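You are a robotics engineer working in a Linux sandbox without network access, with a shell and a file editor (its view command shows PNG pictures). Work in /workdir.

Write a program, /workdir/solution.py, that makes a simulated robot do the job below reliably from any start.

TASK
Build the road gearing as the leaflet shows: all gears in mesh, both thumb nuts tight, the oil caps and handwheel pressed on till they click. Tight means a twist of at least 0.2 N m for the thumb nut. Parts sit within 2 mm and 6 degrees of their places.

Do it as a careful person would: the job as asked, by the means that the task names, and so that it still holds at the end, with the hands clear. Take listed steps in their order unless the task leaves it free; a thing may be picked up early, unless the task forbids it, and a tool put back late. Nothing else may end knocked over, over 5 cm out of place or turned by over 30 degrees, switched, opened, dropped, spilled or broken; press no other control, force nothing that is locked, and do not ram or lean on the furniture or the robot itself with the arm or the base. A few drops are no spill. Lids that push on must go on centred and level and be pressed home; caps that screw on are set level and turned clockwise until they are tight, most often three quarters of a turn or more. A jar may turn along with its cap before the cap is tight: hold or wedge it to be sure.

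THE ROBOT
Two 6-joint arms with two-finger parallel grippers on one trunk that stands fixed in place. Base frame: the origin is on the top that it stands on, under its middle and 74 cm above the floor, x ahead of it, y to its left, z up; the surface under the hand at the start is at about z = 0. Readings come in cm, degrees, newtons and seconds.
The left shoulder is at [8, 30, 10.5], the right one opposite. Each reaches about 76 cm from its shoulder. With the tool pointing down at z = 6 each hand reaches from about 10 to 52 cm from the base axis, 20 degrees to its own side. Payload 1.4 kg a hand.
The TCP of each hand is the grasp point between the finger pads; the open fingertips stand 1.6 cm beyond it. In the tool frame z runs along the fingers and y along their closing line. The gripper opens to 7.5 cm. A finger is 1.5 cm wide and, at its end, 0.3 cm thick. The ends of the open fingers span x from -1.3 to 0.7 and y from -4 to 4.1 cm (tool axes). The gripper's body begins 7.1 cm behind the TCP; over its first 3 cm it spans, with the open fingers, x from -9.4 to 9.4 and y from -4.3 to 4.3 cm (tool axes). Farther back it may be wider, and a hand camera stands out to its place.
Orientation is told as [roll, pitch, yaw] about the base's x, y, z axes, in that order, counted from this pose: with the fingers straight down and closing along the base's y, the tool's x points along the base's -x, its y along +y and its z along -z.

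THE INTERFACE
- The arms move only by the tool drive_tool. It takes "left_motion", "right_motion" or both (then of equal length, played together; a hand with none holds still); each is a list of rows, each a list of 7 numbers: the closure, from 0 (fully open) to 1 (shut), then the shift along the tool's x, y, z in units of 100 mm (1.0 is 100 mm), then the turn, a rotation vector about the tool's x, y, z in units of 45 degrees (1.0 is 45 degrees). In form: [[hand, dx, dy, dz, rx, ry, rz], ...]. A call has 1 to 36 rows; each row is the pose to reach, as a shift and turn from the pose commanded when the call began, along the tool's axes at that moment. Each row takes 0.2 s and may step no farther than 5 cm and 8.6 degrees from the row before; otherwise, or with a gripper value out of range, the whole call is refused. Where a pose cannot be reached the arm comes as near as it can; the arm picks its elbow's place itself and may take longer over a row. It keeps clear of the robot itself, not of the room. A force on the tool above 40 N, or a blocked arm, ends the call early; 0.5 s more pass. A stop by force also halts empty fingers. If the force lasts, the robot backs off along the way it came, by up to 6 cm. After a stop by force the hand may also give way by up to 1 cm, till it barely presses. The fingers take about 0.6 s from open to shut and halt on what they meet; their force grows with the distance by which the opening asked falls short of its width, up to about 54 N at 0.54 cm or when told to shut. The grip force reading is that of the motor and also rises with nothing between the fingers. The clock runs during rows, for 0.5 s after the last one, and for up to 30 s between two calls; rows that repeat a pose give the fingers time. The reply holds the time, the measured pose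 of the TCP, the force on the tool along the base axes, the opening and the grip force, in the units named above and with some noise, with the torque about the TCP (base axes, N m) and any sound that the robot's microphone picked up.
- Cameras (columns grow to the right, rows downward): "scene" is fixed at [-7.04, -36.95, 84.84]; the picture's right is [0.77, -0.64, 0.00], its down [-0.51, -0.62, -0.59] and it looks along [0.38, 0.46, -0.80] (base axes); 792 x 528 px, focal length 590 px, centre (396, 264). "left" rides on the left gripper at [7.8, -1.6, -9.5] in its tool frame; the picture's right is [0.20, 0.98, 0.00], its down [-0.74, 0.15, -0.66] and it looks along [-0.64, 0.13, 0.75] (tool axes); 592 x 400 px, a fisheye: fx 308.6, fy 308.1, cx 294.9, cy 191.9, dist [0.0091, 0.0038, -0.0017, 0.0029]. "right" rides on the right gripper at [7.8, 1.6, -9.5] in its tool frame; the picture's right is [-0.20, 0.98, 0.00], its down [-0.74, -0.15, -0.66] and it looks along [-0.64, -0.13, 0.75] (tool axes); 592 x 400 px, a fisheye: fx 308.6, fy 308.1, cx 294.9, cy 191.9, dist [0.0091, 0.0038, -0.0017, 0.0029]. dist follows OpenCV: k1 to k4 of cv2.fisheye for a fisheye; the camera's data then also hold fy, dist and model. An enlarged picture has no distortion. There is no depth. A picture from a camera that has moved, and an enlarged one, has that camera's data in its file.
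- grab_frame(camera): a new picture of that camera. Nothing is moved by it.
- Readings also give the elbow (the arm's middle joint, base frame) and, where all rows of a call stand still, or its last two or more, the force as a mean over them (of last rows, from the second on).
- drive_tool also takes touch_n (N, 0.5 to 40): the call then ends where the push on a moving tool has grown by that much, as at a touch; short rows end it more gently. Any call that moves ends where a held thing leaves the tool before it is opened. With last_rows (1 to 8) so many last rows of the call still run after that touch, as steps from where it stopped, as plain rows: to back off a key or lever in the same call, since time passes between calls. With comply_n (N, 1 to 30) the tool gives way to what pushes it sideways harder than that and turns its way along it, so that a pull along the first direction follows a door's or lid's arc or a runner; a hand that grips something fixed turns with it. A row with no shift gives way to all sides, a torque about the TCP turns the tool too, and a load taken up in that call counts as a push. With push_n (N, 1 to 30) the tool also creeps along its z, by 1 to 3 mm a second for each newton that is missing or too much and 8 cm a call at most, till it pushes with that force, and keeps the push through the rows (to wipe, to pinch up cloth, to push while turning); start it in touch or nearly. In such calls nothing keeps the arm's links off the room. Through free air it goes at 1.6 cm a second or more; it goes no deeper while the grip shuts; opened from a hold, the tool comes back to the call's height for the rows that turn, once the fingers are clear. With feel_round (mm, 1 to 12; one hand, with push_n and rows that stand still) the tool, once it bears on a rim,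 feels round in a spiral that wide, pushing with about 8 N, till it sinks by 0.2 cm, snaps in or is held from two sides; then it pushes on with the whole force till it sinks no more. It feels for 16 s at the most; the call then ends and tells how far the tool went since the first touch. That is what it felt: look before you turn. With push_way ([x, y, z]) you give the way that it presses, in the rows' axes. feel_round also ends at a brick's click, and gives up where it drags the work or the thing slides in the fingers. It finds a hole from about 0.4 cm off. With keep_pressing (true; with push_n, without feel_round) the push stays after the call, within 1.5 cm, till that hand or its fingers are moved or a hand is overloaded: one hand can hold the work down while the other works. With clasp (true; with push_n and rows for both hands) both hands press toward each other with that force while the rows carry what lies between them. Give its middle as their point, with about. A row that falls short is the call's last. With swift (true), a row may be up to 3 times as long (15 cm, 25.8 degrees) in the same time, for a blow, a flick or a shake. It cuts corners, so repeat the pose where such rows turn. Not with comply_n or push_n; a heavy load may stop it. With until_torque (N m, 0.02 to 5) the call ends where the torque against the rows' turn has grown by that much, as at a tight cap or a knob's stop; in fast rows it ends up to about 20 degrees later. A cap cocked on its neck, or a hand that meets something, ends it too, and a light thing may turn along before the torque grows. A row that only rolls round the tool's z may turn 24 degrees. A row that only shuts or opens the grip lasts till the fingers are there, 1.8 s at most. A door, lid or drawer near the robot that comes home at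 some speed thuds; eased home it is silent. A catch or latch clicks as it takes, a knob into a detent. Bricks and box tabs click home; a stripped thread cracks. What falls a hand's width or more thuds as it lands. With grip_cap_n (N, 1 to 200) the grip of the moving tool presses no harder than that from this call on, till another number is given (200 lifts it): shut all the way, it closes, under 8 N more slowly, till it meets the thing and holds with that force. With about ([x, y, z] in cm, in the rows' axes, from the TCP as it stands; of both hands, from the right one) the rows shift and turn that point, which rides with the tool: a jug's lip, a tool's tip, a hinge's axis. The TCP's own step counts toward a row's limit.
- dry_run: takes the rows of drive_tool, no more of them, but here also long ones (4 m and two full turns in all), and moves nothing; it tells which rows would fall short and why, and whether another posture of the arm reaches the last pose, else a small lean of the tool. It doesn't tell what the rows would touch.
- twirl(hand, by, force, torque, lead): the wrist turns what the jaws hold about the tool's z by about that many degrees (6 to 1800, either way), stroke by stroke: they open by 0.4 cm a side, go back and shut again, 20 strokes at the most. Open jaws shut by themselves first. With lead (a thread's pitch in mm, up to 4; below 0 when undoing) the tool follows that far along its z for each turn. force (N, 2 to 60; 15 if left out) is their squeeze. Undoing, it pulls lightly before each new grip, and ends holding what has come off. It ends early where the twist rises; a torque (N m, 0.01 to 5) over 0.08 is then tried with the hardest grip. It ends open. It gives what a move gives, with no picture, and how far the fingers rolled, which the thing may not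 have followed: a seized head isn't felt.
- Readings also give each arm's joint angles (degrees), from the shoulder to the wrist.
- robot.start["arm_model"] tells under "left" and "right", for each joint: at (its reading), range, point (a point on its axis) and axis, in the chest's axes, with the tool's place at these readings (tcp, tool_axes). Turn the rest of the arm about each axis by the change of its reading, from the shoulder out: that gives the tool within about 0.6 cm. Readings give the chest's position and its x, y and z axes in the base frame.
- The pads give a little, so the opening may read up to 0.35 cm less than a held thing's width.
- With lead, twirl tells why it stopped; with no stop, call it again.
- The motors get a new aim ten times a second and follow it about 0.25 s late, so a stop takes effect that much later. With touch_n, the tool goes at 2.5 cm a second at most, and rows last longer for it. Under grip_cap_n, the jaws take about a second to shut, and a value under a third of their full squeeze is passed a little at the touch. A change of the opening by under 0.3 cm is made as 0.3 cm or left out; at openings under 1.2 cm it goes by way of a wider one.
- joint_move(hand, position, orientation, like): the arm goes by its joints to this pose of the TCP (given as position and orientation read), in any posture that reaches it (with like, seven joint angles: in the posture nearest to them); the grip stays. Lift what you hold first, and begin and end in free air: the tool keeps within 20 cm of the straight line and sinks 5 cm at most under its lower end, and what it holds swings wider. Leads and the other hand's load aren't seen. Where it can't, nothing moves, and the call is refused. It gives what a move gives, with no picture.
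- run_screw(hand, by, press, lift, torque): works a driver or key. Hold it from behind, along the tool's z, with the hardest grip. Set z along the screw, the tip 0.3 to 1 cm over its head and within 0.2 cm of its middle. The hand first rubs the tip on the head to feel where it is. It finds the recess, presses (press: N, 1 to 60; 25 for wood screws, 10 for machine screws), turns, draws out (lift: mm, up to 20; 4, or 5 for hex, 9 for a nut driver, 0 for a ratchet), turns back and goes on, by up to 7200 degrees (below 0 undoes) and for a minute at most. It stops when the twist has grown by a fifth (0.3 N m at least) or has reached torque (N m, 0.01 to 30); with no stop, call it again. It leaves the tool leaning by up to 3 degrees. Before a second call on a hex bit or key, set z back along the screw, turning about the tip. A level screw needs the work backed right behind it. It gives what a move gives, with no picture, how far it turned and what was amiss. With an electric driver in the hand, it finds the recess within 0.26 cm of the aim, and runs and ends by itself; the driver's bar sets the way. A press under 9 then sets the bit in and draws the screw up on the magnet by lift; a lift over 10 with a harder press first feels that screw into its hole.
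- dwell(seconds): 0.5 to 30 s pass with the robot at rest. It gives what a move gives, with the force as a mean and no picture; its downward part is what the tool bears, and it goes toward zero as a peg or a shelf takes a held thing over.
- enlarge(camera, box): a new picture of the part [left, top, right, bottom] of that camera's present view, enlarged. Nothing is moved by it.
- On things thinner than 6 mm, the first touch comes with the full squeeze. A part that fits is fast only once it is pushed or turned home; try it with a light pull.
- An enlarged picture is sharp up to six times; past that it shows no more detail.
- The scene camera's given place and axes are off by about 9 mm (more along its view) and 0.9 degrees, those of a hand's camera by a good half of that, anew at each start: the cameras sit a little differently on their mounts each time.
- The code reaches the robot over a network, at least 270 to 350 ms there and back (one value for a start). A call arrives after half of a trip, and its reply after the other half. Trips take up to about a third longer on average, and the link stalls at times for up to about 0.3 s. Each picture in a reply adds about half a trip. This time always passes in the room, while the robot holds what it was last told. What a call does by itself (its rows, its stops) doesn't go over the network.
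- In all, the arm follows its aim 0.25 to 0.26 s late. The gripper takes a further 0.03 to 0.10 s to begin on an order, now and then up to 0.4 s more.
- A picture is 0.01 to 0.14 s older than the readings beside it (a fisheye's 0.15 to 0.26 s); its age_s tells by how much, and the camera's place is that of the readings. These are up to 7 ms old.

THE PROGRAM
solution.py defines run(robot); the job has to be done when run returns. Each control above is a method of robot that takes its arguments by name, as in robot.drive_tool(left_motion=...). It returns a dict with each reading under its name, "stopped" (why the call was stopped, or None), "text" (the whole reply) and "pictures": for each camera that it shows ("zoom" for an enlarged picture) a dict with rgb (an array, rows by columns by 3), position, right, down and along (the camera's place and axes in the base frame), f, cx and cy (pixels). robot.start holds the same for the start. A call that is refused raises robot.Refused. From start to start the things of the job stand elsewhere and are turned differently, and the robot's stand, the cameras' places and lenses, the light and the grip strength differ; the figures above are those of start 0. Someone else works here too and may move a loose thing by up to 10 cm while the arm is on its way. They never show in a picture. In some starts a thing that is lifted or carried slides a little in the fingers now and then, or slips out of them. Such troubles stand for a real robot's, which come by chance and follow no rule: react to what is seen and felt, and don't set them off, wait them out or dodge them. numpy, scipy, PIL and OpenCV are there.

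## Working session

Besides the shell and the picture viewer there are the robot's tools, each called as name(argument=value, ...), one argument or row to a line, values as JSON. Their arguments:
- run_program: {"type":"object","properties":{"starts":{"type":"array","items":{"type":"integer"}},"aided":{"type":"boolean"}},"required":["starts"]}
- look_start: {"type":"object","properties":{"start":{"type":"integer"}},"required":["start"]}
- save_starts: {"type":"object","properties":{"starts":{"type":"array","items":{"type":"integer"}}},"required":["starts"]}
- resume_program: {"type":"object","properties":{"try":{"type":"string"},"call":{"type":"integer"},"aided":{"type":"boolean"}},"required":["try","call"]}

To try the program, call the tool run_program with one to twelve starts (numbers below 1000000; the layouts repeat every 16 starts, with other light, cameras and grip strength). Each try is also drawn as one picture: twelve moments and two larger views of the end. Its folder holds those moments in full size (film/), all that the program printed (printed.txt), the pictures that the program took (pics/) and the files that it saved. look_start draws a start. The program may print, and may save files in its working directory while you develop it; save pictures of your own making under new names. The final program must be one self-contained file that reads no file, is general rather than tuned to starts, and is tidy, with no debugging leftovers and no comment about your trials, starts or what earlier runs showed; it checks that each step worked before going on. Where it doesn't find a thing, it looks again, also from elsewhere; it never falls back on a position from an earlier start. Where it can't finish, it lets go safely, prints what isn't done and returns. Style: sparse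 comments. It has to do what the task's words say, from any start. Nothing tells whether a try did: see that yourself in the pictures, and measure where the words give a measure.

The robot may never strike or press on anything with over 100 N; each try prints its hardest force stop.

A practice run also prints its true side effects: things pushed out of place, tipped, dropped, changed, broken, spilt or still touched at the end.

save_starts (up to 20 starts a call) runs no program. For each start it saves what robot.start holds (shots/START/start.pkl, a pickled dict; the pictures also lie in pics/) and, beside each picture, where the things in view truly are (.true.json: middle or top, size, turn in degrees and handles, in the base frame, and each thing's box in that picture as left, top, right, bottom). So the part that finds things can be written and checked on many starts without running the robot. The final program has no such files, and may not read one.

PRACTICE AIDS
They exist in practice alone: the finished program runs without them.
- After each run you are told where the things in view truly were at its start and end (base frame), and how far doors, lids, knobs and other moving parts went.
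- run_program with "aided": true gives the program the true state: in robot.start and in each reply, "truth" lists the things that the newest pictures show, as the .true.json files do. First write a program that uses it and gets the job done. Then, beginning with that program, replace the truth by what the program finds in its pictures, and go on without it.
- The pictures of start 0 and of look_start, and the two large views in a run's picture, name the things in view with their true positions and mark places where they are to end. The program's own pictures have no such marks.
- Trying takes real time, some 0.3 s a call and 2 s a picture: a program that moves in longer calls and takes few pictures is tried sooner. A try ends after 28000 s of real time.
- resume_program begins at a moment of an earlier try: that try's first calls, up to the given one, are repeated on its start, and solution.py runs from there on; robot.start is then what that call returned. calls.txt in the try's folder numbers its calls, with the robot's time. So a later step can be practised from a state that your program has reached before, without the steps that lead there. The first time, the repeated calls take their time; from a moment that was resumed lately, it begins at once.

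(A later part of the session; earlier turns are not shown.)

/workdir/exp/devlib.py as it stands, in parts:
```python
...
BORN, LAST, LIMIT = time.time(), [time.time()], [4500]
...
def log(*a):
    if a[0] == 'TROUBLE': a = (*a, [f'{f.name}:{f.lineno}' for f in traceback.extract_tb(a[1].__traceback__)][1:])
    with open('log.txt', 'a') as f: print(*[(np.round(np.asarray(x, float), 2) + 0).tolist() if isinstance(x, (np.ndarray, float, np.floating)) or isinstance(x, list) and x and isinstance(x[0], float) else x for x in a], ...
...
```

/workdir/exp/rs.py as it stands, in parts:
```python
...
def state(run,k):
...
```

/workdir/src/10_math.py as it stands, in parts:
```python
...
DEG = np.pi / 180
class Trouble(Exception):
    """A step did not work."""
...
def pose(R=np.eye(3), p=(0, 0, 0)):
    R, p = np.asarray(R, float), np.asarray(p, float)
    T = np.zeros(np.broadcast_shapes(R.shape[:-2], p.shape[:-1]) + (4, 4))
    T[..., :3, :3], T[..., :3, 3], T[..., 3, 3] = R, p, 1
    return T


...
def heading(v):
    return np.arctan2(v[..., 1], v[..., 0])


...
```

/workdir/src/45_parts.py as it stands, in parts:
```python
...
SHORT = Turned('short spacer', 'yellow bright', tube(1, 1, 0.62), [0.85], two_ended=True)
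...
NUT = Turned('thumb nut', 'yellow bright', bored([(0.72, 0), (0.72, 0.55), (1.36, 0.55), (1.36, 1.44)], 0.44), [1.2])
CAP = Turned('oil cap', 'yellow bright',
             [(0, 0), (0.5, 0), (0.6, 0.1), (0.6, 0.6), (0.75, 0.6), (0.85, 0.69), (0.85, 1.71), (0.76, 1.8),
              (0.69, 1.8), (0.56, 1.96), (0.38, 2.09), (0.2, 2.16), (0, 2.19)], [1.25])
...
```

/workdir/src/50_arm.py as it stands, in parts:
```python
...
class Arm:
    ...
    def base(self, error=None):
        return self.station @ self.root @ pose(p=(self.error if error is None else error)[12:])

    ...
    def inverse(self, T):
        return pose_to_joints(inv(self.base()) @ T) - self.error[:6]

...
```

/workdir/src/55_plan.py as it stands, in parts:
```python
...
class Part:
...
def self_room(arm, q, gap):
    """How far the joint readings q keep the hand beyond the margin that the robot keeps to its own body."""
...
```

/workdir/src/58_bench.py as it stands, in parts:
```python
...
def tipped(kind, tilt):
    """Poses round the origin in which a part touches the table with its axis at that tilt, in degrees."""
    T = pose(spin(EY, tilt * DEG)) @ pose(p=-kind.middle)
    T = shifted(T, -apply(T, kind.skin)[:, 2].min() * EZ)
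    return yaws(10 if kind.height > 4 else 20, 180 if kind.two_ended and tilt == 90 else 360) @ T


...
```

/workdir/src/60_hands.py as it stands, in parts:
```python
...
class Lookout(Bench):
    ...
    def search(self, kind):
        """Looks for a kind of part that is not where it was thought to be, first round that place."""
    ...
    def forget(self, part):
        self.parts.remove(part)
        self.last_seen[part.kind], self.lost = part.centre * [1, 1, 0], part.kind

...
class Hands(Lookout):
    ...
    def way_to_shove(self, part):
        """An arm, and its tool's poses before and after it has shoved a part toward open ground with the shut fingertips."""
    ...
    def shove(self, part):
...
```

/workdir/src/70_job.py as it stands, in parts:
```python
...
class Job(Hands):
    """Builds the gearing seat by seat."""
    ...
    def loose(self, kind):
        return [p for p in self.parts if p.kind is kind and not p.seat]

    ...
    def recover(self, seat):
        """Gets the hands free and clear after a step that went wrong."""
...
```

```bash
cd /workdir && cat src/50_arm.py
```

```text
# ---------------------------------------------------------------- an arm

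ERROR_SPREAD = np.array([0.02, 0.012, 0.025, 0.045, 0.045, 0.045] + [0.55] * 3 + [0.007] * 3 + [2.2, 2.2, 1.0])
MODEL_NOISE = np.diag([0.1] * 3 + [0.25 * DEG] * 3) ** 2
LAG, CAUTION, UNREACHED = 0.2 * DEG, 0.8, 'out of reach'
STIFFNESS = 100 * np.array([80, 80, 80, 10, 10, 10.0])


class Arm:
    """One arm. Its poses are true ones in the world; error holds the joints' offsets, the camera's and the stand's."""

    def __init__(self, robot, name):
        self.robot, self.name, self.reply = robot, name, robot.start
        model = robot.start['arm_model'][name]
        self.root = pose(p=np.add([*model['point'][0][:2], model['point'][1][2]], [0, 0, robot.start['chest position'][2]]))
        span = np.array(model['range'], float)[[0, 1, 3, 4, 5, 6]] - np.array([0, 0, 0, 0, 90, 0])[:, None]
        span *= np.sign([model['axis'][0][2], 1, 1, 1, 1, 1])[:, None]
        self.low, self.high = span.min(1) * DEG, span.max(1) * DEG
        self.low[2] = max(self.low[2], BEND + 8 * DEG)
        self.first = View(robot.start['pictures'][name])
        self.lens = inv(self.reading()) @ self.first.read
        self.station = np.eye(4)
        self.error, self.spread = np.zeros(15), np.diag(ERROR_SPREAD ** 2)
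        self.sightings, self.mount_seen = [], None
        self.fix = np.eye(4)
        self.command = self.reading()
        self.opening, self.squeeze = FULL_GAP, None
        self.load = self.hold = self.held_gap = None
        self.clicked, self.shunned, self.caution, self.beside = False, [], CAUTION, Solid([])

    def get(self, key):
        return np.array(self.reply[f'{self.name}_{key}'], float)

    def reading(self):
        roll, pitch, yaw = self.get('orientation') * DEG
        return pose(spin(EZ, yaw) @ spin(EY, pitch) @ spin(EX, roll) @ DOWN, self.get('position'))

    def read_joints(self, T):
        return pose_to_joints(inv(self.root) @ T)

    @property
    def q(self):
        return self.read_joints(self.reading())

    @property
    def gap(self):
        return float(self.get('finger_gap'))

    def base(self, error=None):
        return self.station @ self.root @ pose(p=(self.error if error is None else error)[12:])

    def mount(self, error=None):
        return twist((self.error if error is None else error)[6:12]) @ self.lens

    def forward(self, q, error=None):
        return self.base(error) @ joints_to_pose(q + (self.error if error is None else error)[:6])

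    def inverse(self, T):
        return pose_to_joints(inv(self.base()) @ T) - self.error[:6]

    def slack(self, q):
        return np.nan_to_num(np.minimum(q - self.low, self.high - q).min(-1), nan=-1.0)

    @property
    def T(self):
        return self.forward(self.q) @ self.fix

    def strain(self, q, point, force):
        """How far beyond q the soft joints must aim for a point of the tool to push with that force."""
        here = apply(self.forward(q), point)
        return np.stack([(apply(self.forward(q + 1e-5 * d), point) - here) @ force for d in np.eye(6)], -1) / (1e-5 * STIFFNESS)

    def camera_misfit(self, error, q, T):
        return untwist(inv(T) @ self.forward(q, error) @ self.mount(error))

    def calibrate(self):
        q, T, root = (np.array(a) for a in zip(*self.sightings))

        def misfits(e):
            return (root @ self.camera_misfit(e, q, T)[..., None])[..., 0]

        def residuals(e, weights):
            seen = [] if self.mount_seen is None else self.mount_seen[1] @ (e[6:12] - self.mount_seen[0])
            return np.concatenate([(weights * misfits(e)).ravel(), e / ERROR_SPREAD, seen])
        for _ in range(5):
            weights = np.maximum(1, norm(misfits(self.error)) / 4)[:, None] ** -0.5
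            r = residuals(self.error, weights)
            J = np.stack([(residuals(self.error + 1e-5 * d, weights) - r) / 1e-5 for d in np.eye(15)], 1)
            self.spread = np.linalg.inv(J.T @ J)
            self.error = self.error - self.spread @ J.T @ r

    def sight_fingers(self, views):
        """Learns the camera's place from the open fingers, which stand still while the ground changes."""
        view = copy.copy(views[0])
        view.img, view.T = np.mean([v.img for v in views], 0), self.lens
        view.hidden, view.tensors = np.zeros_like(view.hidden), {}
        z = np.concatenate([np.linspace(1.35, -1.0, 16), np.linspace(-1.35, -3.5, 20)])
        edge = [np.stack([0.6 + 0 * z, FULL_GAP / 2 + finger_thickness(z + dz), z + dz], 1) for dz in (0, 0.01)]
        X = np.concatenate([edge[0], grid([0.55], FULL_GAP / 2 + np.array([0.02, 0.08, 0.14]), [TIP])])
        D = np.concatenate([unit(edge[1] - edge[0]), np.tile(-EY, (3, 1))])
        c = Contour(np.concatenate([X, X * [1, -1, 1]]), np.concatenate([D, D * [-1, 1, -1]]))
        T = search(view, np.eye(4), np.eye(4), c, [1.6, 1.6, 1.6, 0, 0, 0], 4000)
        fit = refine(view, T, np.eye(4), np.diag(2 * ERROR_SPREAD[6:12]) ** 2, lambda _: c, [3, 2, 1.5], np.eye(4), 0.5)
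        if fit.support > 0.7:
            self.mount_seen = untwist(inv(fit.T)), np.linalg.cholesky(np.linalg.inv(fit.cov)).T
        return fit

    def camera_doubt(self, q):
        T = self.forward(q) @ self.mount()
        J = np.stack([self.camera_misfit(self.error + 1e-5 * d, q, T) / 1e-5 for d in np.eye(15)], 1)
        return J @ self.spread @ J.T + MODEL_NOISE

    def picture(self, box=None):
        if box is None:
            view = View(self.robot.grab_frame(camera=self.name)['pictures'][self.name], self)
        else:
            view = View(self.robot.enlarge(camera=self.name, box=[int(round(b)) for b in box])['pictures']['zoom'], self)
        view.q = self.read_joints(view.read @ inv(self.lens))
        view.T = self.forward(view.q) @ self.fix @ self.mount()
        return view

    def zoom(self, centre, radius):
        """An enlarged picture of a ball in the world, or None where it is out of view."""
        view = self.first
        view.T = self.T @ self.mount()
        size = np.array([view.w, view.h])
        uv, half = view.project(centre), np.clip(radius * view.scale(centre), 40, view.h / 2 - 1)
        if not view.inside(uv, 3):
            return None
        uv = np.clip(uv, half, size - half)
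        return self.picture([*(uv - half), *(uv + half)])

    def shade(self, view):
        """Marks as hidden what the hand and its load cover in one of its own views."""
        tool = view.T @ inv(self.mount())
        for X in [*hand_hulls(self.gap), *(self.load.kind.solid.at(self.hold).corners() if self.load else ())]:
            view.paint(view.hidden, apply(tool, X), 0.012 * view.f[0])
        return view

    def localise(self, view):
        """Corrects the view and the arm's pose by the bed plate, if enough of it shows. Gives the doubt that is left."""
        doubt = 2 * self.camera_doubt(view.q)
        vague = np.sqrt(np.trace(doubt[3:, 3:])) > 2.1 * DEG
        believed, view.T = view.T, self.forward(view.q) @ self.mount()
        rough = find_bed(view, [0, 0], 22, yaws(3, 13, -12)) if vague else None
        fit = sight_bed(view, doubt, [40, 25, 14, 7, 4, 2.5, 2] if vague else [12, 6, 3.5, 2.5, 2],
                        np.eye(4) if rough is None else rough)
        log('  bed', fit.count, fit.support)
        if fit.count < (200 if vague else 20) or fit.support < (0.7 if vague else 0.5 if fit.count < 50 else 0.35):
            view.T = believed
            return doubt
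        if fit.count > 140 and all(np.abs(view.q - s[0]).max() > 6 * DEG for s in self.sightings):
            self.sightings.append((view.q, fit.T, np.linalg.cholesky(np.linalg.inv(MODEL_NOISE + 4 * fit.cov)).T))
            self.calibrate()
        self.seen_at(view, fit.T)
        return 4 * fit.cov

    def seen_at(self, view, T):
        view.T, self.fix = T, inv(self.forward(view.q)) @ T @ inv(self.mount())

    def rows(self, poses):
        steps = untwist(inv(self.command) @ np.array(poses))
        wide = np.flatnonzero(norm(steps[:, 3:]) > 165 * DEG)
        return [[float(x) for x in (1 - self.opening / FULL_GAP, *(s[:3] / 10), *(s[3:] / (45 * DEG)))]
                for s in (steps[:wide[0]] if len(wide) else steps)]

    def drive(self, poses, **options):
        """Plays poses (as the robot reads them), one a row. Returns why it stopped, or None."""
        poses = list(poses)
        if self.squeeze is not None:
            options['grip_cap_n'] = self.squeeze
        while poses:
            rows = self.rows(poses[:36])
            self.reply = self.robot.drive_tool(**{f'{self.name}_motion': rows}, **options)
            self.command, poses = poses[len(rows) - 1], poses[len(rows):]
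            self.clicked |= any(sound in str(self.reply.get('heard')) for sound in ('snap', 'click'))
            stopped = self.reply['stopped'] or (UNREACHED if UNREACHED in self.reply['text'] else None)
            if stopped:
                log('  stopped:', stopped[:150], self.get('contact_force'))
                self.command = self.reading()
            if stopped == UNREACHED:
                self.caution = min(self.caution + 0.4, 2.0)
            if self.load and self.gap < self.held_gap - 0.5:
                raise Trouble(f'the {self.load.kind.name} slipped out of the fingers')
            if stopped:
                return stopped
        return None

    def play(self, path, pace=3.5, rest=1, **options):
        """Follows a dense path of joint readings, easing in and out; pace is in cm a row."""
        poses = self.root @ joints_to_pose(path)
        hops = untwist(inv(poses[:-1]) @ poses[1:])
        effort = np.maximum(norm(hops[:, :3]) / pace, norm(hops[:, 3:]) / np.minimum(7.5 * DEG, pace * 4 * DEG))
        length = np.concatenate([[0], np.cumsum(effort + 1e-9)])
        n = int(np.ceil(length[-1])) + (2 if length[-1] > 1.5 else 0)
        speed = np.minimum(np.minimum(np.arange(1, n + 1), np.arange(n, 0, -1)) / 2, 1)
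        marks = np.cumsum(speed) / speed.sum() * length[-1]
        q = np.stack([np.interp(marks, length, path[:, j]) for j in range(6)], 1)
        poses = list(self.root @ joints_to_pose(q))
        return self.drive(poses + poses[-1:] * rest, **options)

    def follow(self, path, pace, learn=0.45, **options):
        """Plays a path a little ahead of the joints' friction, and learns from where a free move comes to rest."""
        lead = LAG * np.clip(np.diff(path, axis=0) / np.abs(np.diff(path, axis=0)).max(1, initial=1e-9)[:, None] * 12, -1, 1)
        stopped = self.play(np.vstack([self.read_joints(self.command), path[1:] + lead]), pace, **options)
        if learn and not stopped:
            felt = self.root @ joints_to_pose(self.q + lead[-1])
            self.command = self.command @ twist(learn * untwist(inv(self.command) @ felt))
        return stopped

    def travel(self, stops, pace=3.5):
        """Goes by joints through the given joint readings."""
        self.fix = np.eye(4)
        stopped = self.follow(joint_path([self.q, *stops]), pace)
        if stopped:
            raise Trouble(f'the {self.name} arm was stopped: {stopped}')

    def trace(self, poses, pace=1.5, **options):
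        """Goes through true poses that lie close together."""
        path = self.inverse(np.array(poses) @ inv(self.fix))
        if self.slack(path).min() < 0:
            raise Trouble(f'the {self.name} arm is at its limit')
        return self.follow(path, pace, **options)

    def move(self, *stops, pace=1.5, **options):
        """Goes in straight lines through true poses."""
        return self.trace(line([self.T, *stops]), pace, **options)

    def lift(self, by):
        """Goes straight up, as far as the joints allow."""
        poses = shifted(self.T, np.linspace(0, by, 24)[:, None] * EZ)
        poses = poses[np.cumprod(self.slack(self.inverse(poses @ inv(self.fix))) > 0) > 0]
        if len(poses) > 1:
            self.trace(poses, 1.0, learn=0)

    def sink(self, T, pace, **options):
        """Goes plumb down to T, without righting what it is off to the side."""
        return self.trace(line([shifted(T, max((self.T - T)[2, 3], 0.1) * EZ), T]), pace, **options)

    def approach(self, T, points, within=0.06, tries=3):
        """Comes down on T till points of the tool are where they belong, with the joints lagging as they will farther down."""
        for _ in range(tries):
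            stopped = self.move(shifted(T, 0.6 * EZ), learn=0) or self.sink(T, 0.5, learn=0.75)
            if stopped:
                self.shunned.append(self.inverse(T))
                raise Trouble(f'the {self.name} arm was stopped: {stopped}')
            if np.max(norm((apply(self.T, points) - apply(T, points)) * [1, 1, 0.3])) < within:
                break

    def lean(self, q, point, forces):
        """Aims beyond the joint readings q, so that a point of the tool pushes down with these forces in turn."""
        return self.drive([self.root @ joints_to_pose(q + self.strain(q, point, -f * EZ)) for f in forces])

    def grip(self, opening, squeeze=None):
        self.opening, self.squeeze = float(np.clip(opening, 0, FULL_GAP)), squeeze or self.squeeze
        return self.drive([self.command] * 2)


def joint_path(stops, step=1.5 * DEG):
    path = [np.array(stops[:1])]
    for a, b in zip(stops, stops[1:]):
        path.append(np.linspace(a, b, int(np.abs(b - a).max() / step) + 2)[1:])
    return np.concatenate(path)


def line(stops, step=0.4):
    poses = [stops[0]]
    for a, b in zip(stops, stops[1:]):
        d = untwist(inv(a) @ b)
        poses += list(a @ twist(np.linspace(0, d, int(max(norm(d[:3]), 12 * norm(d[3:])) / step) + 2)[1:]))
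    return np.array(poses)
```

```bash
cd /workdir && grep -E "RESCUE|RELAY|TROUBLE|SHOVE|shoved|down|stopped|EXAMINE" runs/050_start294/log.txt | cut -c1-200; grep -n "def advance" -A75 src/70_job.py
```

```text
EXAMINE oil cap [-13.97, 24.06, 0.88] found 0.84 [-14.07, 23.48, 0.85] tilt 90.0 True
RESCUE 0.0 oil cap opening 2.8 width 2.19
RELAY oil cap -7.15 left cost 11.62 from [-14.07, 23.48, 0.85] to [-16.84, 10.3, 0.85] slant [31.85, 2.3] t 2407.9
  stopped: out of reach [0.1, 0.3, 0.7]
TROUBLE the left arm was stopped: out of reach  ['advance:2833', 'fetch:2536', 'approach:996']
RESCUE 0.15 oil cap opening 2.8 width 2.19
RELAY oil cap -7.15 left cost 13.89 from [-14.34, 23.48, 0.86] to [-13.84, 10.3, 0.85] slant [34.2, 5.78] t 2421.8
  stopped: out of reach [0.4, 0.9, -0.2]
TROUBLE the left arm was stopped: out of reach  ['advance:2833', 'fetch:2530', 'go:1869', 'travel:966']
TROUBLE there is no way to take the oil cap  ['advance:2831']
EXAMINE oil cap [-13.97, 24.07, 0.88] found 1.06 [-14.0, 23.4, 0.85] tilt 90.0 True
RESCUE 0.3 oil cap opening 2.6 width 2.19
RELAY oil cap -7.15 left cost 12.86 from [-14.0, 23.4, 0.85] to [-13.84, 10.3, 0.85] slant [22.89, 6.31] t 2463.0
  stopped: out of reach [0.0, 0.0, -0.4]
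TROUBLE the left arm was stopped: out of reach  ['advance:2833', 'fetch:2530', 'go:1869', 'travel:966']
SHOVE oil cap left [-14.0, 23.4, 0.85] [3.54, -3.54, 0.0] z [-0.48, -0.05, -0.88] own [0.15]
  stopped: out of reach [0.2, -0.1, -0.3]
TROUBLE the left arm was stopped: out of reach  ['advance:2829', 'shove:2480', 'go:1869', 'travel:966']
SHOVE oil cap left [-14.0, 23.4, 0.85] [2.5, -4.33, 0.0] z [-0.45, 0.09, -0.89] own [0.44]
  stopped: out of reach [1.1, 0.5, 0.2]
TROUBLE the left arm was stopped: out of reach  ['advance:2829', 'shove:2480', 'go:1869', 'travel:966']
SHOVE oil cap left [-14.0, 23.4, 0.85] [2.5, -4.33, 0.0] z [-0.49, -0.24, -0.84] own [0.4]
  stopped: out of reach [0.2, 0.4, 0.4]
TROUBLE the left arm was stopped: out of reach  ['advance:2829', 'shove:2480', 'go:1869', 'travel:966']
SHOVE oil cap left [-14.0, 23.4, 0.85] [2.5, -4.33, 0.0] z [-0.61, -0.02, -0.79] own [0.69]
  stopped: out of reach [1.7, -0.9, -0.2]
TROUBLE the left arm was stopped: out of reach  ['advance:2829', 'shove:2480', 'go:1869', 'travel:966']
SHOVE oil cap left [-14.0, 23.4, 0.85] [2.5, -4.33, 0.0] z [-0.62, -0.09, -0.78] own [0.49]
  stopped: out of reach [0.3, 0.5, 0.4]
  stopped: out of reach [0.3, -0.1, 0.6]
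  stopped: out of reach [-0.2, 0.0, 0.6]
  down [0.36, -0.15, 2.91] [-0.2, 0.0, 0.6]
  shoved [2.49, -4.38, 2.83] [0.1, 0.7, 0.9]
TROUBLE there is no way to take the oil cap  ['advance:2831']
EXAMINE oil cap [-13.98, 23.9, 1.0] found 0.72 [-14.06, 23.79, 1.1] tilt 0.0 True
RESCUE 0.3 oil cap opening 2.0 width 1.7
RELAY oil cap -7.15 left cost 12.11 from [-14.06, 23.79, 1.1] to [-1.0, 23.0, 0.0] slant [37.12, 37.12] t 2574.2
  stopped: out of reach [0.9, -0.6, 0.0]
TROUBLE the left arm was stopped: out of reach  ['advance:2833', 'fetch:2536', 'approach:996']
SHOVE oil cap left [-14.33, 23.59, 1.09] [2.5, -4.33, 0.0] z [-0.6, 0.21, -0.78] own [0.14]
  stopped: out of reach [0.6, 0.7, -0.1]
TROUBLE the left arm was stopped: out of reach  ['advance:2829', 'shove:2480', 'go:1869', 'travel:966']
SHOVE oil cap left [-14.33, 23.59, 1.09] [2.5, -4.33, 0.0] z [-0.69, -0.17, -0.71] own [0.1]
  stopped: out of reach [0.6, -0.1, -0.2]
TROUBLE the left arm was stopped: out of reach  ['advance:2829', 'shove:2480', 'go:1869', 'travel:966']
    raise Trouble(f'the {self.name} arm was stopped: {stopped}')
<run_path>.Trouble: the left arm was stopped: out of reach
<run_path>.Trouble: the left arm was stopped: out of reach
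61:    def advance(self, seat):
62-        """Makes one move toward filling a seat."""
63-        kind, parts, lost, self.lost = seat.kind, self.loose(seat.kind), self.lost, None
64-        unsure = [p for p in parts if (lies(kind, p.T) or p.tumbled) and not p.sure]
65-        if not parts and kind not in self.missing():
66-            self.tell_apart(kind)
67-        elif not parts or lost in self.missing():
68-            self.search(lost if parts else kind)
69-            if kind in self.missing() and not self.loose(kind):
70-                raise Trouble(f'the {kind.name} is not to be found')
71-            for part in self.loose(kind):
72-                if np.allclose(part.T, seat.T):
73-                    self.confirm(self.active(), seat, part)
74-        elif unsure:
75-            self.inspect(unsure[0])
76-        else:
77-            plan = self.plan(parts, seat)
78-            if plan is None:
79-                seat.dead_ends += 1
80-                if seat.dead_ends > 1:
81-                    self.shove(parts[0])
82-                self.forget(parts[0])
83-                raise Trouble(f'there is no way to take the {kind.name}')
84-            log('MOUNT' if plan.seat else 'RELAY', plan.part.kind.name, seat.y, plan.arm.name, 'cost', plan.cost, 'from', plan.part.centre, 'to', plan.goal if plan.goal is None else plan.goal[:3, 3], 'slant', np.arccos(-np.array([S[2, 2] for S in (plan.pick, plan.place) if S is not None]).clip(-1, 1)) / DEG, 't', self.robot.t)
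85-            if not self.fetch(plan):
86-                return
87-            if plan.seat:
88-                self.insert(plan)
89-            elif plan.goal is not None:
90-                self.set_down(plan.arm, plan.goal, plan.place)
91-
92-    def tell_apart(self, kind):
93-        """Looks which of its too many look-alikes is a part of this kind."""
94-        doubles = self.loose(RIVAL[kind])
95-        for double in doubles:
96-            double.sure = False
97-            self.inspect(double)
98-            if self.loose(kind):
99-                return
100-        self.forget(doubles[-1])
101-        self.last_seen[kind] = self.last_seen[RIVAL[kind]]
102-        raise Trouble(f'the {kind.name} cannot be told from the {RIVAL[kind].name}')
103-
104-    def insert(self, plan):
105-        """Puts the load into its seat."""
106-        arm, part, seat, like = plan.arm, plan.part, plan.seat, plan.place
107-        kind, up = seat.kind, seat.entry - seat.z
108-        points = [[0, y, 0] for y in STUD_Y] if kind is BRIDGE else [[0, 0, 0]]
109-        mate = (12 * (-np.pi / 2 - self.tooth) - np.pi) / 28 + np.pi / 2 if kind in (DOUBLE, FINAL) else None
110-        if kind is NUT:
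111-            G = inv(seat.T) @ like
112-            start, end = self.stroke(arm, seat, G, (0.0, up + 1.5))
113-            like = about_seat(seat, G, start, seat.z)
114-        self.go(arm, arm.inverse(shifted(like, (up + 1.5) * EZ)))
115-        arm.clicked = False
116-        for attempt in range(10 if slanted(like) else 5):
117-            self.sight(arm)
118-            made_out = self.study_hold(arm)
119-            T = self.aimed(arm, seat.T, like, mate)
120-            if not made_out or arm.hold[2, 2] > 0.5 or not room(arm, arm.inverse(T)[None], self.solid(), arm.gap)[0] > -0.35:
121-                raise Trouble(f'the {kind.name} has shifted too far in the fingers')
122-            if attempt > 1 and (slanted(like) or kind is BRIDGE):
123-                T = shifted(T, (0.12 if kind is BRIDGE else 0.06) * attempt ** 0.5 * ring(2.4 * attempt))
124-            if self.line_up(arm, shifted(T, (up + 0.35) * EZ), apply(arm.hold, points)):
125-                if self.start_thread(arm, seat, T, start - end, attempt) if kind is NUT else self.engage(arm, seat, T, attempt):
126-                    break
127-            arm.move(shifted(T, max(up + 0.9, (arm.T - T)[2, 3] + 0.5) * EZ), pace=1.0, learn=0)
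128-        else:
129-            raise Trouble(f'the {kind.name} does not go on')
130-        self.let_go(arm, seat.T @ pose(spin(EZ, heading((arm.T @ arm.hold)[:3, 0]))), up + 1.5)
131-        self.confirm(arm, seat, part)
132-        seat.done = arm.clicked and kind in (WHEEL, CAP)
133-
134-    def engage(self, arm, seat, T, attempt):
135-        """Lowers the load into its seat, wiggling it where it catches. True if it got there."""
136-        up = seat.entry - seat.z
```

View /workdir/runs/050_start294/film.png

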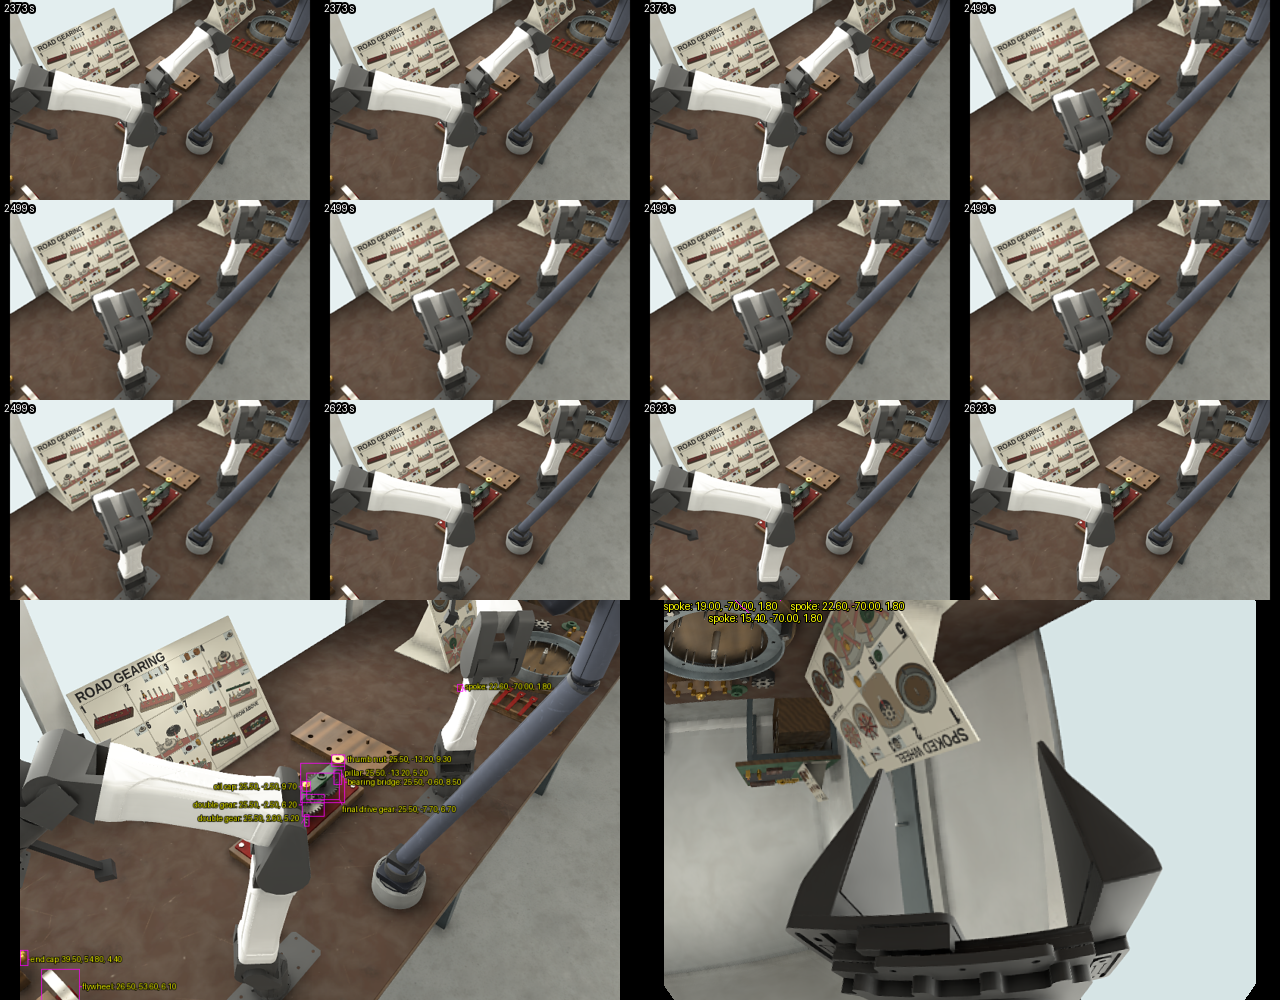

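```bash
cd /workdir && cat exp/h10.py && sed -n 1,204p src/55_plan.py
```

```text
from rs import *
import dev,sys
from multiprocessing import Pool
dev.log=lambda *a: None
def one(a):
    run,dx,dy,h=a
    job=state(run,17); arm=job.arms[0]
    for p in job.loose(CAP): job.parts.remove(p)
    for a in job.arms: a.caution=1.6
    T=pose(p=arm.base()[:3,3]*[1,1,0]+[dx,dy,0])@tipped(CAP,90)[h]; part=Part(CAP,T,sure=True); job.parts.append(part)
    try: a,s,e=job.way_to_shove(part)
    except Trouble: return None
    return a.name[0]+'%.1f'%(self_room(a,a.inverse(s)[None],0)[0]+a.caution)+'/%d'%(heading((e-s)[:3,3])/DEG)+'/%d'%(np.arccos(-s[2,2])/DEG)
for run in ('044_start262','044_start270'):
    pts=[(5,-7),(5,-3),(5,0),(5,5),(0,-11.3),(4,-11.3),(7,0),(0,-23)]
    with Pool(4) as p: R=p.map(one,[(run,*xy,h) for xy in pts for h in (0,2,4,7)])
    for k,xy in enumerate(pts): print(run[-3:],xy,R[4*k:4*k+4])
# ---------------------------------------------------------------- planning

PAD, FINGERTIP = np.array([0.02, 0.0, 1.0]), np.array([0.03, 0.0, TIP])
SPINS = pose(spin(EZ, around(24)))
FINGER_GUARD = np.array([[-0.6, 0, 0, 0.8], [-3.4, 0.6, -2.8, 0.9], [0.1, 0.5, -2.6, 0.9], [-5.2, 0.9, -5.3, 1.5],
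                         [0, 1.4, -5.6, 1.2], [-8.7, 1.9, -6.3, 0.6]])
BODY_GUARD = np.array([[-7.7, 3.1, -7.8, 1], [-0.9, 2.7, -7.8, 1.4], [-7.4, 0.7, -8.3, 2.5], [-4.4, 0.5, -8.4, 3.3],
                       [-5, 0, -16.6, 3]])
LENS_GUARD = np.array([[9.3, 1.4, -11.4, 0.5], [8.5, 2.3, -11.2, 0.9]])
FOOT_GUARD = np.array([0.85, 7.75, 4.8])
PAST_MAST = 102 * DEG


@dataclass(eq=False)
class Part:
    kind: object
    T: np.ndarray
    seat: object = None
    sure: bool = False
    tumbled: bool = False
    moves: int = 0

    @property
    def centre(self):
        return apply(self.T, self.kind.middle)


@dataclass(eq=False)
class Seat:
    """A part's place: its foot begins to engage at the height entry and comes to rest at z."""
    kind: object
    y: float
    z: float
    entry: float
    part: Part = None
    done: bool = False
    presses: int = 0
    dead_ends: int = 0

    @property
    def T(self):
        return pose(p=[0, self.y, self.z])


@dataclass
class Grasps:
    """Tool poses in a part's frame, with the width held, a cost and the pitch in degrees for each."""
    G: np.ndarray
    width: np.ndarray
    cost: np.ndarray
    pitch: np.ndarray


@functools.cache
def grasps_of(kind):
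    rows = []
    if kind is BRIDGE:
        for y, yaw, pitch, back in itertools.product((0.5, 3.0, -2.0), (90, -90), range(-30, 31, 6), (-0.5, -0.1, 0.3, 0.5)):
            R = tool_pose([0, 0, 0], yaw * DEG, pitch * DEG)[:3, :3]
            rows.append((pose(R, [0, y, 0.45] - R @ (PAD + back * EZ)), 2.4, abs(y - 0.5) / 2 + 2 * back + 1, pitch))
    else:
        for (k, z), pitch, back in itertools.product(enumerate(kind.grips), np.arange(-90, 91, 6), (0, 0.22, 0.42)):
            R = tool_pose([0, 0, 0], 0, pitch * DEG)[:3, :3]
            rows.append((pose(R, z * EZ - R @ (PAD + back * EZ)), kind.width(z), 0.7 * k + 2 * back, pitch))
    fits = [(kind.solid.distance(apply(G, balls(w + 0.7)[:, :3])) - balls(w + 0.7)[:, 3]).min() > 0.12 for G, w, *_ in rows]
    return Grasps(*(np.array(column) for column in zip(*itertools.compress(rows, fits))))


@functools.cache
def sized_balls(gap):
    return hand_balls(gap)


def balls(gap):
    return sized_balls(round(float(gap), 1))


def to_segment(P, a, b):
    a, b = np.asarray(a, float)[..., None, :], np.asarray(b, float)[..., None, :]
    t = np.clip(((P - a) * (b - a)).sum(-1) / ((b - a) ** 2).sum(-1), 0, 1)
    return norm(P - a - t[..., None] * (b - a))


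def to_box(P, half):
    return norm(np.maximum(np.abs(P) - half, 0))


def self_room(arm, q, gap):
    """How far the joint readings q keep the hand beyond the margin that the robot keeps to its own body."""
    half = np.concatenate([FINGER_GUARD + [0, gap / 2, 0, 0], BODY_GUARD])
    hand = np.concatenate([half, half * [1, -1, 1, 1], LENS_GUARD * [1, np.sign(arm.lens[1, 3]), 1, 1]])
    root, r, rooms = arm.root[:3, 3], np.append(hand[:, 3], np.full(9, 4.7)), []
    for Q, allowance in ((q, 0.0), (q + arm.error[:6], 0.5)):
        limbs, P = limb_points(Q), apply(joints_to_pose(Q), hand[:, :3])
        own = np.min([to_box(P + root[2] * EZ, FOOT_GUARD) - 3.2, to_box(P @ spin(EZ, Q[:, 0]) - EX, [0.6, 3.8, 0.6]) - 2.3,
                      to_segment(P, (SHOULDER + 0.4) * ring(Q[:, 0]), limbs[:, 2]) - 4.4], 0)
        P = np.concatenate([P, limbs[:, 2:]], 1) + root
        other = P - root * [1, -1, 0]
        rest = np.min([to_box(other, FOOT_GUARD) - 3.2,
                       corner_distance(norm(other[..., :2]) - 4.1, np.abs(other[..., 2] - root[2]) - 0.6) - 2.3,
                       corner_distance(norm(P[..., :2]) - 5.1, P[..., 2] - 5.6),
                       to_segment(P, [0.3, 0, 8.7], [-17, 0, 70]) - 3.4], 0)
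        rooms += [d.min(1) + allowance for d in (own - hand[:, 3], rest - r, norm(P[:, -9:, :2]) - 8.6)]
    return np.min(rooms, 0) - arm.caution


def room(arm, q, solid, gap, laden=False):
    """Spare room of the arm (and its load) at joint readings q; more is asked far from the pads."""
    hand = balls(gap)
    if laden and arm.load:
        hand = np.concatenate([hand, np.pad(apply(arm.hold, arm.load.kind.skin), ((0, 0), (0, 1)))])
    need = hand[:, 3] + 0.08 + 0.07 * norm(hand[:, :3] - PAD) * (hand[:, 3] > 0)
    spare = (solid.distance(apply(arm.forward(q), hand[:, :3]), 8.5) - need).min(1)
    limbs = apply(arm.base(), limb_points(q + arm.error[:6]))
    return np.minimum(spare, solid.distance(limbs, 9.0).min(1) - 5.5)


def stand_solid(arm):
    """The arm's column, its foot plate and the mast."""
    x, y, z = arm.root[:3, 3]
    mast = Solid([drum(5.4, 0, 4), drum(4.6, 4, 10), rod(np.array([1, 0, 5.0]), np.array([-16, 0, 70.0]), 2.8, 0),
                  slab([-12, 0, 68], [4, 6, 4])])
    return (Solid([drum(4.6, -z, 2), slab([0, 0, 0.2 - z], [3.9, 10.2, 0.2])]) + mast.at(pose(p=[-x, -y, -z]))).at(arm.base())


def rod(a, b, radius, beyond):
    return pose(aligning(EZ, unit(b - a)), (a + b) / 2), np.array([radius, radius, norm(b - a) / 2 + beyond, radius])


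def arm_solid(arm, q=None):
    q = arm.q if q is None else q
    true = q + arm.error[:6]
    limbs, bend = limb_points(true), true[1] + true[2]
    crook = limbs[2] + 6 * (np.sin(bend) * EZ - np.cos(bend) * ring(true[0]))
    shoulder, crook, elbow, wrist, hand, motor = apply(arm.base(), [SHOULDER * ring(true[0]), crook, *limbs[[2, 7, 9, 10]]])
    return (Solid([rod(shoulder, elbow, 4.6, 3), rod(elbow, crook, 5.8, 3.8), rod(crook, wrist, 5, 3.5), rod(wrist, hand, 5, 3),
                   rod(hand, motor, 3.8, 3.2)])
            + Solid([slab([-4.4, 0, -11.5], [5.6, 5.5, 7]), slab([-2.2, 0, -1.5], [3.2, 4.6, 3.2]),
                     slab([5, 0, -11], [5.5, 3.5, 3])]).at(arm.forward(q))
            + (arm.load.kind.solid.at(arm.forward(q) @ arm.hold) if arm.load else Solid([])))


def reach_costs(arm, poses, solid, gaps, lifts, give=0.0):
    """For each tool pose, a cost (inf if it can't be) of standing there and at the given lifts above it."""
    cost, solid = np.zeros(len(poses)), solid + arm.beside
    for level, lift in enumerate(lifts):
        alive = np.flatnonzero(cost < np.inf)
        q = arm.inverse(pose(p=np.multiply.outer(np.broadcast_to(lift, len(poses))[alive], EZ)) @ poses[alive])
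        slack = arm.slack(q)
        slack[q[:, 0] * np.sign(arm.root[1, 3]) < -PAST_MAST] = 0
        for bad in arm.shunned:
            slack[np.abs(q - bad).max(1) < 9 * DEG] = 0
        stretch = np.clip(1 - q[:, 2] / (70 * DEG), 0, 1)
        cost[alive] += np.where(slack > 3.5 * DEG, np.clip(1 - slack / (14 * DEG), 0, 1) * 0.8 + 0.5 * stretch, np.inf)
        alive, q = alive[slack > 3.5 * DEG], q[slack > 3.5 * DEG]
        for gap in np.unique(gaps[alive]):
            pick = gaps[alive] == gap
            own, spare = self_room(arm, q[pick], gap) + 2 * give, room(arm, q[pick], solid, gap)
            cost[alive[pick]] += np.where((own > 0) & (spare > 0), np.clip(1 - own / 3, 0, 1) * 1.5
                                          + np.clip(1 - spare / (0.8 if level else 0.4), 0, 1), np.inf)
    return cost


def find_route(arm, goal, solid, margin=1.3):
    """Joint readings to pass on a clear way to goal, or None. Near its ends the way may be as narrow as they are."""
    ends, gap = np.array([arm.q, goal]), max(arm.gap, arm.opening)
    at_ends, own_at_ends = room(arm, ends, solid, gap, True), self_room(arm, ends, gap)
    corners = [[0, 0, 1.6], [8, 0, -10], [-9, 0, -8]]

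    def clear(Q, ease):
        P = apply(arm.forward(Q), corners)
        away = np.stack([norm(P - end).max(1) for end in apply(arm.forward(ends), corners)], 1)
        need = np.minimum((at_ends - 0.15 + 0.2 * ease * away).min(1), margin * ease ** 0.5)
        own = np.minimum((own_at_ends - 0.3 + 0.15 * ease * away).min(1), 2.0 * ease ** 0.5)
        return (self_room(arm, Q, gap) > own) & (room(arm, Q, solid, gap, True) > need)

    T, rng = arm.forward(ends), np.random.default_rng(0)
    lifted = [arm.inverse(S) for d in (3, 7) for S in (shifted(T, d * EZ), T @ pose(p=-d * EZ))]
    stops = [Q - angle * DEG * np.eye(6)[1] for Q in [ends] + lifted for angle in ((10, 22, 36) if Q is ends else (0, 16))]
    share, spread = rng.uniform(-0.3, 1.3, (500, 1)).clip(0, 1), rng.uniform(0.3, 1.3, (500, 1))
    detours = rng.normal([0, -14, -8, 0, 0, 0], [14, 14, 14, 25, 22, 25], (500, 6)) * DEG
    strewn = ends[0] + share * (goal - ends[0]) + spread * detours
    for count, ease in ((0, 1.0), (200, 1.0), (500, 0.25)):
        nodes = np.concatenate(stops + [strewn[:count]])
        nodes = nodes[arm.slack(nodes) > DEG]
        nodes = np.concatenate([ends, nodes[clear(nodes, ease)]])
        lengths, passed = (np.abs(nodes[:, None] - nodes) * [1.5, 2, 1.5, 1, 1, 1]).max(2) + 0.1, set()
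        for _ in range(400):
            before, route = dijkstra(lengths, indices=1, return_predecessors=True)[1], [0]
            while before[route[-1]] >= 0:
                route.append(before[route[-1]])
            if len(route) == 1:
                break
            for a, b in zip(route, route[1:]):
                path = joint_path(nodes[[a, b]], 2 * DEG)[1:]
                if (a, b) not in passed and not (clear(path[::4], ease).all() and clear(path, ease).all()):
                    lengths[a, b] = lengths[b, a] = np.inf
                    break
                passed.add((a, b))
            else:
                return list(nodes[route[1:]])
    return None
```

```bash
cd /workdir && ./mk exp/full.py && cat > exp/h11.py <<'EOF'
from rs import *
import dev,sys
from multiprocessing import Pool
dev.log=lambda *a: None
def one(a):
    run,dx,dy,h,k=a
    job=state(run,17); arm=job.arms[0]
    for p in job.loose(CAP): job.parts.remove(p)
    for a in job.arms: a.caution=1.2
    T=pose(p=arm.base()[:3,3]*[1,1,0]+[dx,dy,0])@tipped(CAP,90)[h]; part=Part(CAP,T,sure=True); job.parts.append(part)
    job.arms=[job.arms[k]]
    try: a,s,e=job.way_to_shove(part)
    except Trouble: return None
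    return a.name[0]+'%.1f'%(self_room(a,a.inverse(s)[None],0)[0]+a.caution)+'/%d'%(heading((e-s)[:3,3])/DEG)+'/%d'%(np.arccos(-s[2,2])/DEG)
for run in ('044_start262',):
    pts=[(3.5,-7),(5,-7),(5,-3),(0,-11.3),(4,-11.3)]
    for k in (0,1):
        with Pool(4) as p: R=p.map(one,[(run,*xy,h,k) for xy in pts for h in (0,2,4,7)])
        for n,xy in enumerate(pts): print(k,xy,R[4*n:4*n+4])
EOF
timeout 400 ./py exp/h11.py; grep -n "def go" -B2 -A40 src/58_bench.py src/60_hands.py | cut -c1-170 | head -70; grep -n "def obstacles" -A22 src/*.py | cut -c1-170
```

```text
0 (3.5, -7) [None, None, None, 'l0.5/-90/35']
0 (5, -7) ['l1.1/-60/31', 'l1.5/-75/29', 'l1.1/-60/34', 'l1.5/-75/33']
0 (5, -3) ['l1.1/-60/37', 'l1.1/-60/34', 'l1.1/-60/37', 'l1.0/-60/33']
0 (0, -11.3) ['l0.6/-150/37', 'l0.1/-135/28', 'l0.2/-150/17', 'l0.2/-150/17']
0 (4, -11.3) ['l1.7/-120/10', 'l1.6/-120/12', 'l1.6/-120/12', 'l1.6/-120/10']
1 (3.5, -7) ['r0.5/-105/37', 'r0.5/-105/37', 'r0.3/-105/30', 'r0.0/-90/31']
1 (5, -7) ['r2.2/105/37', 'r0.7/-75/26', 'r1.1/74/31', 'r1.1/74/31']
1 (5, -3) ['r2.8/-120/48', 'r2.6/-120/48', 'r2.6/-120/48', 'r2.7/-120/48']
1 (0, -11.3) ['r0.6/-165/41', 'r0.7/-165/41', 'r1.1/180/45', 'r0.0/-150/37']
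1 (4, -11.3) ['r1.5/-120/23', 'r2.0/-135/18', 'r2.1/-135/18', 'r1.5/-120/23']
src/60_hands.py-14-            self.go(arm, self.stance(arm), make_way=False)
src/60_hands.py-15-
src/60_hands.py:16:    def go(self, arm, q, margin=1.3, make_way=True):
src/60_hands.py-17-        other = self.other(arm)
src/60_hands.py-18-        if make_way:
src/60_hands.py-19-            self.park(other)
src/60_hands.py-20-        solid = self.solid() + arm_solid(other).widened(1.2)
src/60_hands.py-21-        stops = find_route(arm, q, solid, margin)
src/60_hands.py-22-        arm.shunned.append(q)
src/60_hands.py-23-        if stops is None:
src/60_hands.py-24-            raise Trouble(f'there is no clear way for the {arm.name} arm')
src/60_hands.py-25-        # The lagging arm cuts corners, so it goes slowly where there is little room.
src/60_hands.py-26-        spare = room(arm, joint_path([arm.q, *stops])[1:], solid, max(arm.gap, arm.opening), True)
src/60_hands.py-27-        arm.travel(stops, np.clip(1.6 * minimum_filter1d(spare, 7), 1.3, 3.0 if arm.load else 4.0))
src/60_hands.py-28-        arm.shunned.pop()
src/60_hands.py-29-
src/60_hands.py-30-    @contextlib.contextmanager
src/60_hands.py-31-    def arms_aside(self, rank=0, points=None):
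src/60_hands.py-32-        """Swings the parked arms to where they hide least (by rank) of the table, or these points, from the scene camera."""
src/60_hands.py-33-        view = View(self.robot.start['pictures']['scene'])
src/60_hands.py-34-        uv = view.project(grid(np.arange(2, 58, 2), np.arange(-46, 48, 2), [1]) if points is None
src/60_hands.py-35-                          else apply(inv(self.arms[0].station), points))
src/60_hands.py-36-        for arm in self.arms:
src/60_hands.py-37-            stances = [self.stance(arm, swing, bends) for bends in ((-12, 78, 62), (12, 52, 65)) for swing in (48, 22, 70, 90, 115)]
src/60_hands.py-38-            hidden = [view.sample(uv, view.cover(arm_solid(arm, q).at(inv(arm.station))))[view.inside(uv)].mean() for q in stances]
src/60_hands.py-39-            arm.travel([stances[np.argsort(hidden + 0.003 * np.arange(len(stances)))[rank]]])
src/60_hands.py-40-        try:
src/60_hands.py-41-            yield
src/60_hands.py-42-        finally:
src/60_hands.py-43-            for arm in self.arms:
src/60_hands.py-44-                arm.travel([self.stance(arm)])
src/60_hands.py-45-
src/60_hands.py-46-    def survey(self):
src/60_hands.py-47-        """Gets to know the bench and the arms."""
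src/60_hands.py-48-        for arm in self.arms:
src/60_hands.py-49-            arm.travel([arm.inverse(tool_pose(arm.T[:3, 3] + [-8, 0, 3], 0, -5 * DEG)), self.stance(arm)])
src/60_hands.py-50-        for rank in (0, 2, 4, 6, 8, 1, 3):
src/60_hands.py-51-            with self.arms_aside(rank):
src/60_hands.py-52-                if self.find_station():
src/60_hands.py-53-                    found = self.find_leaflet(90)
src/60_hands.py-54-                    self.explore(self.scene_view(), self.scene_view)
src/60_hands.py-55-                    break
src/60_hands.py-56-        else:
src/60_hands.py:508:    def obstacles(self, part):
src/60_hands.py-509-        return self.furniture + self.things(part) + sum(map(stand_solid, self.arms), self.fence)
src/60_hands.py-510-
src/60_hands.py-511-    def spare_places(self, part, sets):
src/60_hands.py-512-        """Poses for a part on the bare table in these sets of postures, the roomy ones near the bed first."""
src/60_hands.py-513-        kind, step, known = part.kind, 12, self.obstacles(part)
src/60_hands.py-514-        P = self.cells[::step, ::step][swell(self.bare, -4 * min(kind.extent + 0.5, 4))[::step, ::step]]
src/60_hands.py-515-        turns = yaws(45, 360) if kind is BRIDGE else np.concatenate([poses[::max(len(poses) // 9, 1)] for poses in sets])
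src/60_hands.py-516-        poses = (pose(p=P)[:, None] @ turns).reshape(-1, 4, 4)
src/60_hands.py-517-        space = known.distance(apply(poses, kind.skin[::3]), 5.0).min(1)
src/60_hands.py-518-        cost = norm(poses[:, :2, 3]) / 6 - space + 2 * scatter(len(poses))[:, part.moves % 7]
src/60_hands.py-519-        poses = list(poses[space > 2.0][np.argsort(cost[space > 2.0])])
src/60_hands.py-520-        if kind is BRIDGE and self.rest is not None and norm(part.centre - self.rest[:3, 3] - 1.6 * EZ) > 0.6:
src/60_hands.py-521-            rests = self.rest @ yaws(180, 360) @ pose(p=1.2 * EZ)
src/60_hands.py-522-            poses = [T for T in rests if self.things(part).distance(apply(T, kind.skin)).min() > 0.5] + poses
src/60_hands.py-523-        return poses
src/60_hands.py-524-
src/60_hands.py-525-    def relay(self, part, takes, onward):
src/60_hands.py-526-        """The best plan to put a part down elsewhere; onward tells what it costs to go on from there."""
src/60_hands.py-527-        kind, solid, found = part.kind, self.solid(part), []
src/60_hands.py-528-        for T in self.spare_places(part, next_postures(kind, part.T))[:500]:
src/60_hands.py-529-            rest = onward(T if kind is BRIDGE else on_level(kind, T))
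src/60_hands.py-530-            if rest < np.inf:
```

```bash
cd /workdir && cat exp/survey.py; cat exp/full.py; sed -n 1,60p src/70_job.py; sed -n '/^def run/,$p' src/70_job.py
```

```text
def _stop(self, seat):
    raise Trouble('survey only')
Job.complete = _stop
def inventory(job): log('PARTS', [(p.kind.name, p.centre.round(1).tolist(), 'lies' if lies(p.kind, p.T) else '') for p in job.parts if not p.seat], 'missing', [k.name for k in job.missing()])
_complete = Job.complete
def complete(self, seat):
    k = self.seats.index(seat); checkpoint(self, k)
    if k == 0: inventory(self)
    _complete(self, seat)
Job.complete = complete
def resumed(robot):
    lines = [l.split() for l in open('/workdir/resume.txt') if l.strip()]
    line = min(lines, key=lambda l: abs(float(l[1]) - robot.start['t']) if len(l) > 1 else 0); path = line[0]
    job = restore(robot, path); robot.n = job.calls
    if len(line) > 2:
        for a in job.arms: a.reply = robot.start; a.command = a.reading(); a.opening = a.gap; a.fix = np.eye(4)
        p = job.loose(next(s for s in job.seats if not s.done).kind)[0]; p.T = pose(p=[float(line[2]), float(line[3]), 0]); job.forget(p)
    robot.start = dict(pickle.load(open(os.path.dirname(path) + '/start.pkl', 'rb')))
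    pickle.dump(robot.start, open('start.pkl', 'wb'))
    return job
def run(robot):
    robot = Counted(robot)
    try:
        if robot.start.get('t', 0) > 5:
            job = resumed(robot)
        else:
            job = Job(robot); pickle.dump({k: v for k, v in robot.start.items()}, open('start.pkl', 'wb'))
        JOB[0] = job
        job.build(); checkpoint(job, 'end')
        log('END', 'ALL DONE' if all(s.done for s in job.seats) else 'NOT DONE', 't', robot.t, 'calls', robot.n)
    except Exception: log(traceback.format_exc())
    save(); signal.setitimer(signal.ITIMER_REAL, 0)
# ---------------------------------------------------------------- the job

THREAD_START, THREAD_LEAD, TIGHT = 9.3, 0.125, 0.3


def leaflet_seats():
    """The seats in the leaflet's order."""
    return ([Seat(PINION, BUSH_Y[0], 2.06, 3.6)] + [Seat(AXLE, y, 2.0, 3.6) for y in BUSH_Y[1:]]
            + [Seat(SHORT, BUSH_Y[2], 3.6, 8.5), Seat(TALL, BUSH_Y[3], 3.6, 8.5)]
            + [Seat(kind, y, z, 8.5) for kind, y, z in zip((DOUBLE, DOUBLE, FINAL), BUSH_Y[1:], (3.6, 4.6, 5.6))]
            + [Seat(PILLAR, y, 2.6, STUD_TOP) for y in STUD_Y] + [Seat(BRIDGE, 0.0, 7.8, 10.15)]
            + [Seat(NUT, y, THREAD_START, STUD_TOP) for y in STUD_Y]
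            + [Seat(WHEEL, BUSH_Y[0], 9.3, 10.2)] + [Seat(CAP, y, 8.73, 9.28) for y in BUSH_Y[1:]])


def about_seat(seat, G, turn, z):
    """Tool poses for the grasp G on a seat's part, turned and at the height z."""
    return pose(spin(EZ, turn), np.multiply.outer(z, EZ) + seat.y * EY) @ G


class Job(Hands):
    """Builds the gearing seat by seat."""

    def __init__(self, robot):
        super().__init__(robot)
        self.seats, self.tooth = leaflet_seats(), 0.0

    def loose(self, kind):
        return [p for p in self.parts if p.kind is kind and not p.seat]

    def laden(self):
        return next((arm for arm in self.arms if arm.load), None)

    def complete(self, seat):
        troubles = 0
        for _ in range(40):
            try:
                if self.laden():
                    self.put_away(self.laden())
                elif seat.part is None:
                    self.advance(seat)
                elif seat.kind is NUT:
                    self.screw(seat)
                elif seat.kind in (WHEEL, CAP):
                    self.press(seat)
                else:
                    seat.done = True
            except (Trouble, ValueError, self.robot.Refused) as why:
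                log('TROUBLE', why, '' if isinstance(why, Trouble) else traceback.format_exc())
                troubles += 3 if seat.kind in self.missing() and 'found' in str(why) else 1
                self.recover(seat)
                if troubles >= 12:
                    raise Trouble(str(why)) from why
                print(f'Trying again, as {why}.')
            if seat.done:
                for arm in self.arms:
                    arm.shunned, arm.caution = [], CAUTION
                return
        raise Trouble(f'the {seat.kind.name} could not be brought to its place')

def run(robot):
    Job(robot).build()
```

```bash
cd /workdir && cat > exp/i2.py <<'EOF'
def _shoves(self, seat):
    for kind in (CAP, NUT, SHORT):
        part = self.loose(kind)[0]; was = part.centre
        try:
            self.shove(part); log('MOVED', kind.name, was, part.centre)
            self.forget(part); self.search(kind); log('FOUND', [p.centre for p in self.loose(kind)])
        except Trouble as why:
            log('TROUBLE', why); self.recover(seat)
    raise Trouble('shoves only')
Job.complete = _shoves
LIMIT[0] = 1200
EOF
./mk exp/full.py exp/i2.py
```

```text
(no output)
```

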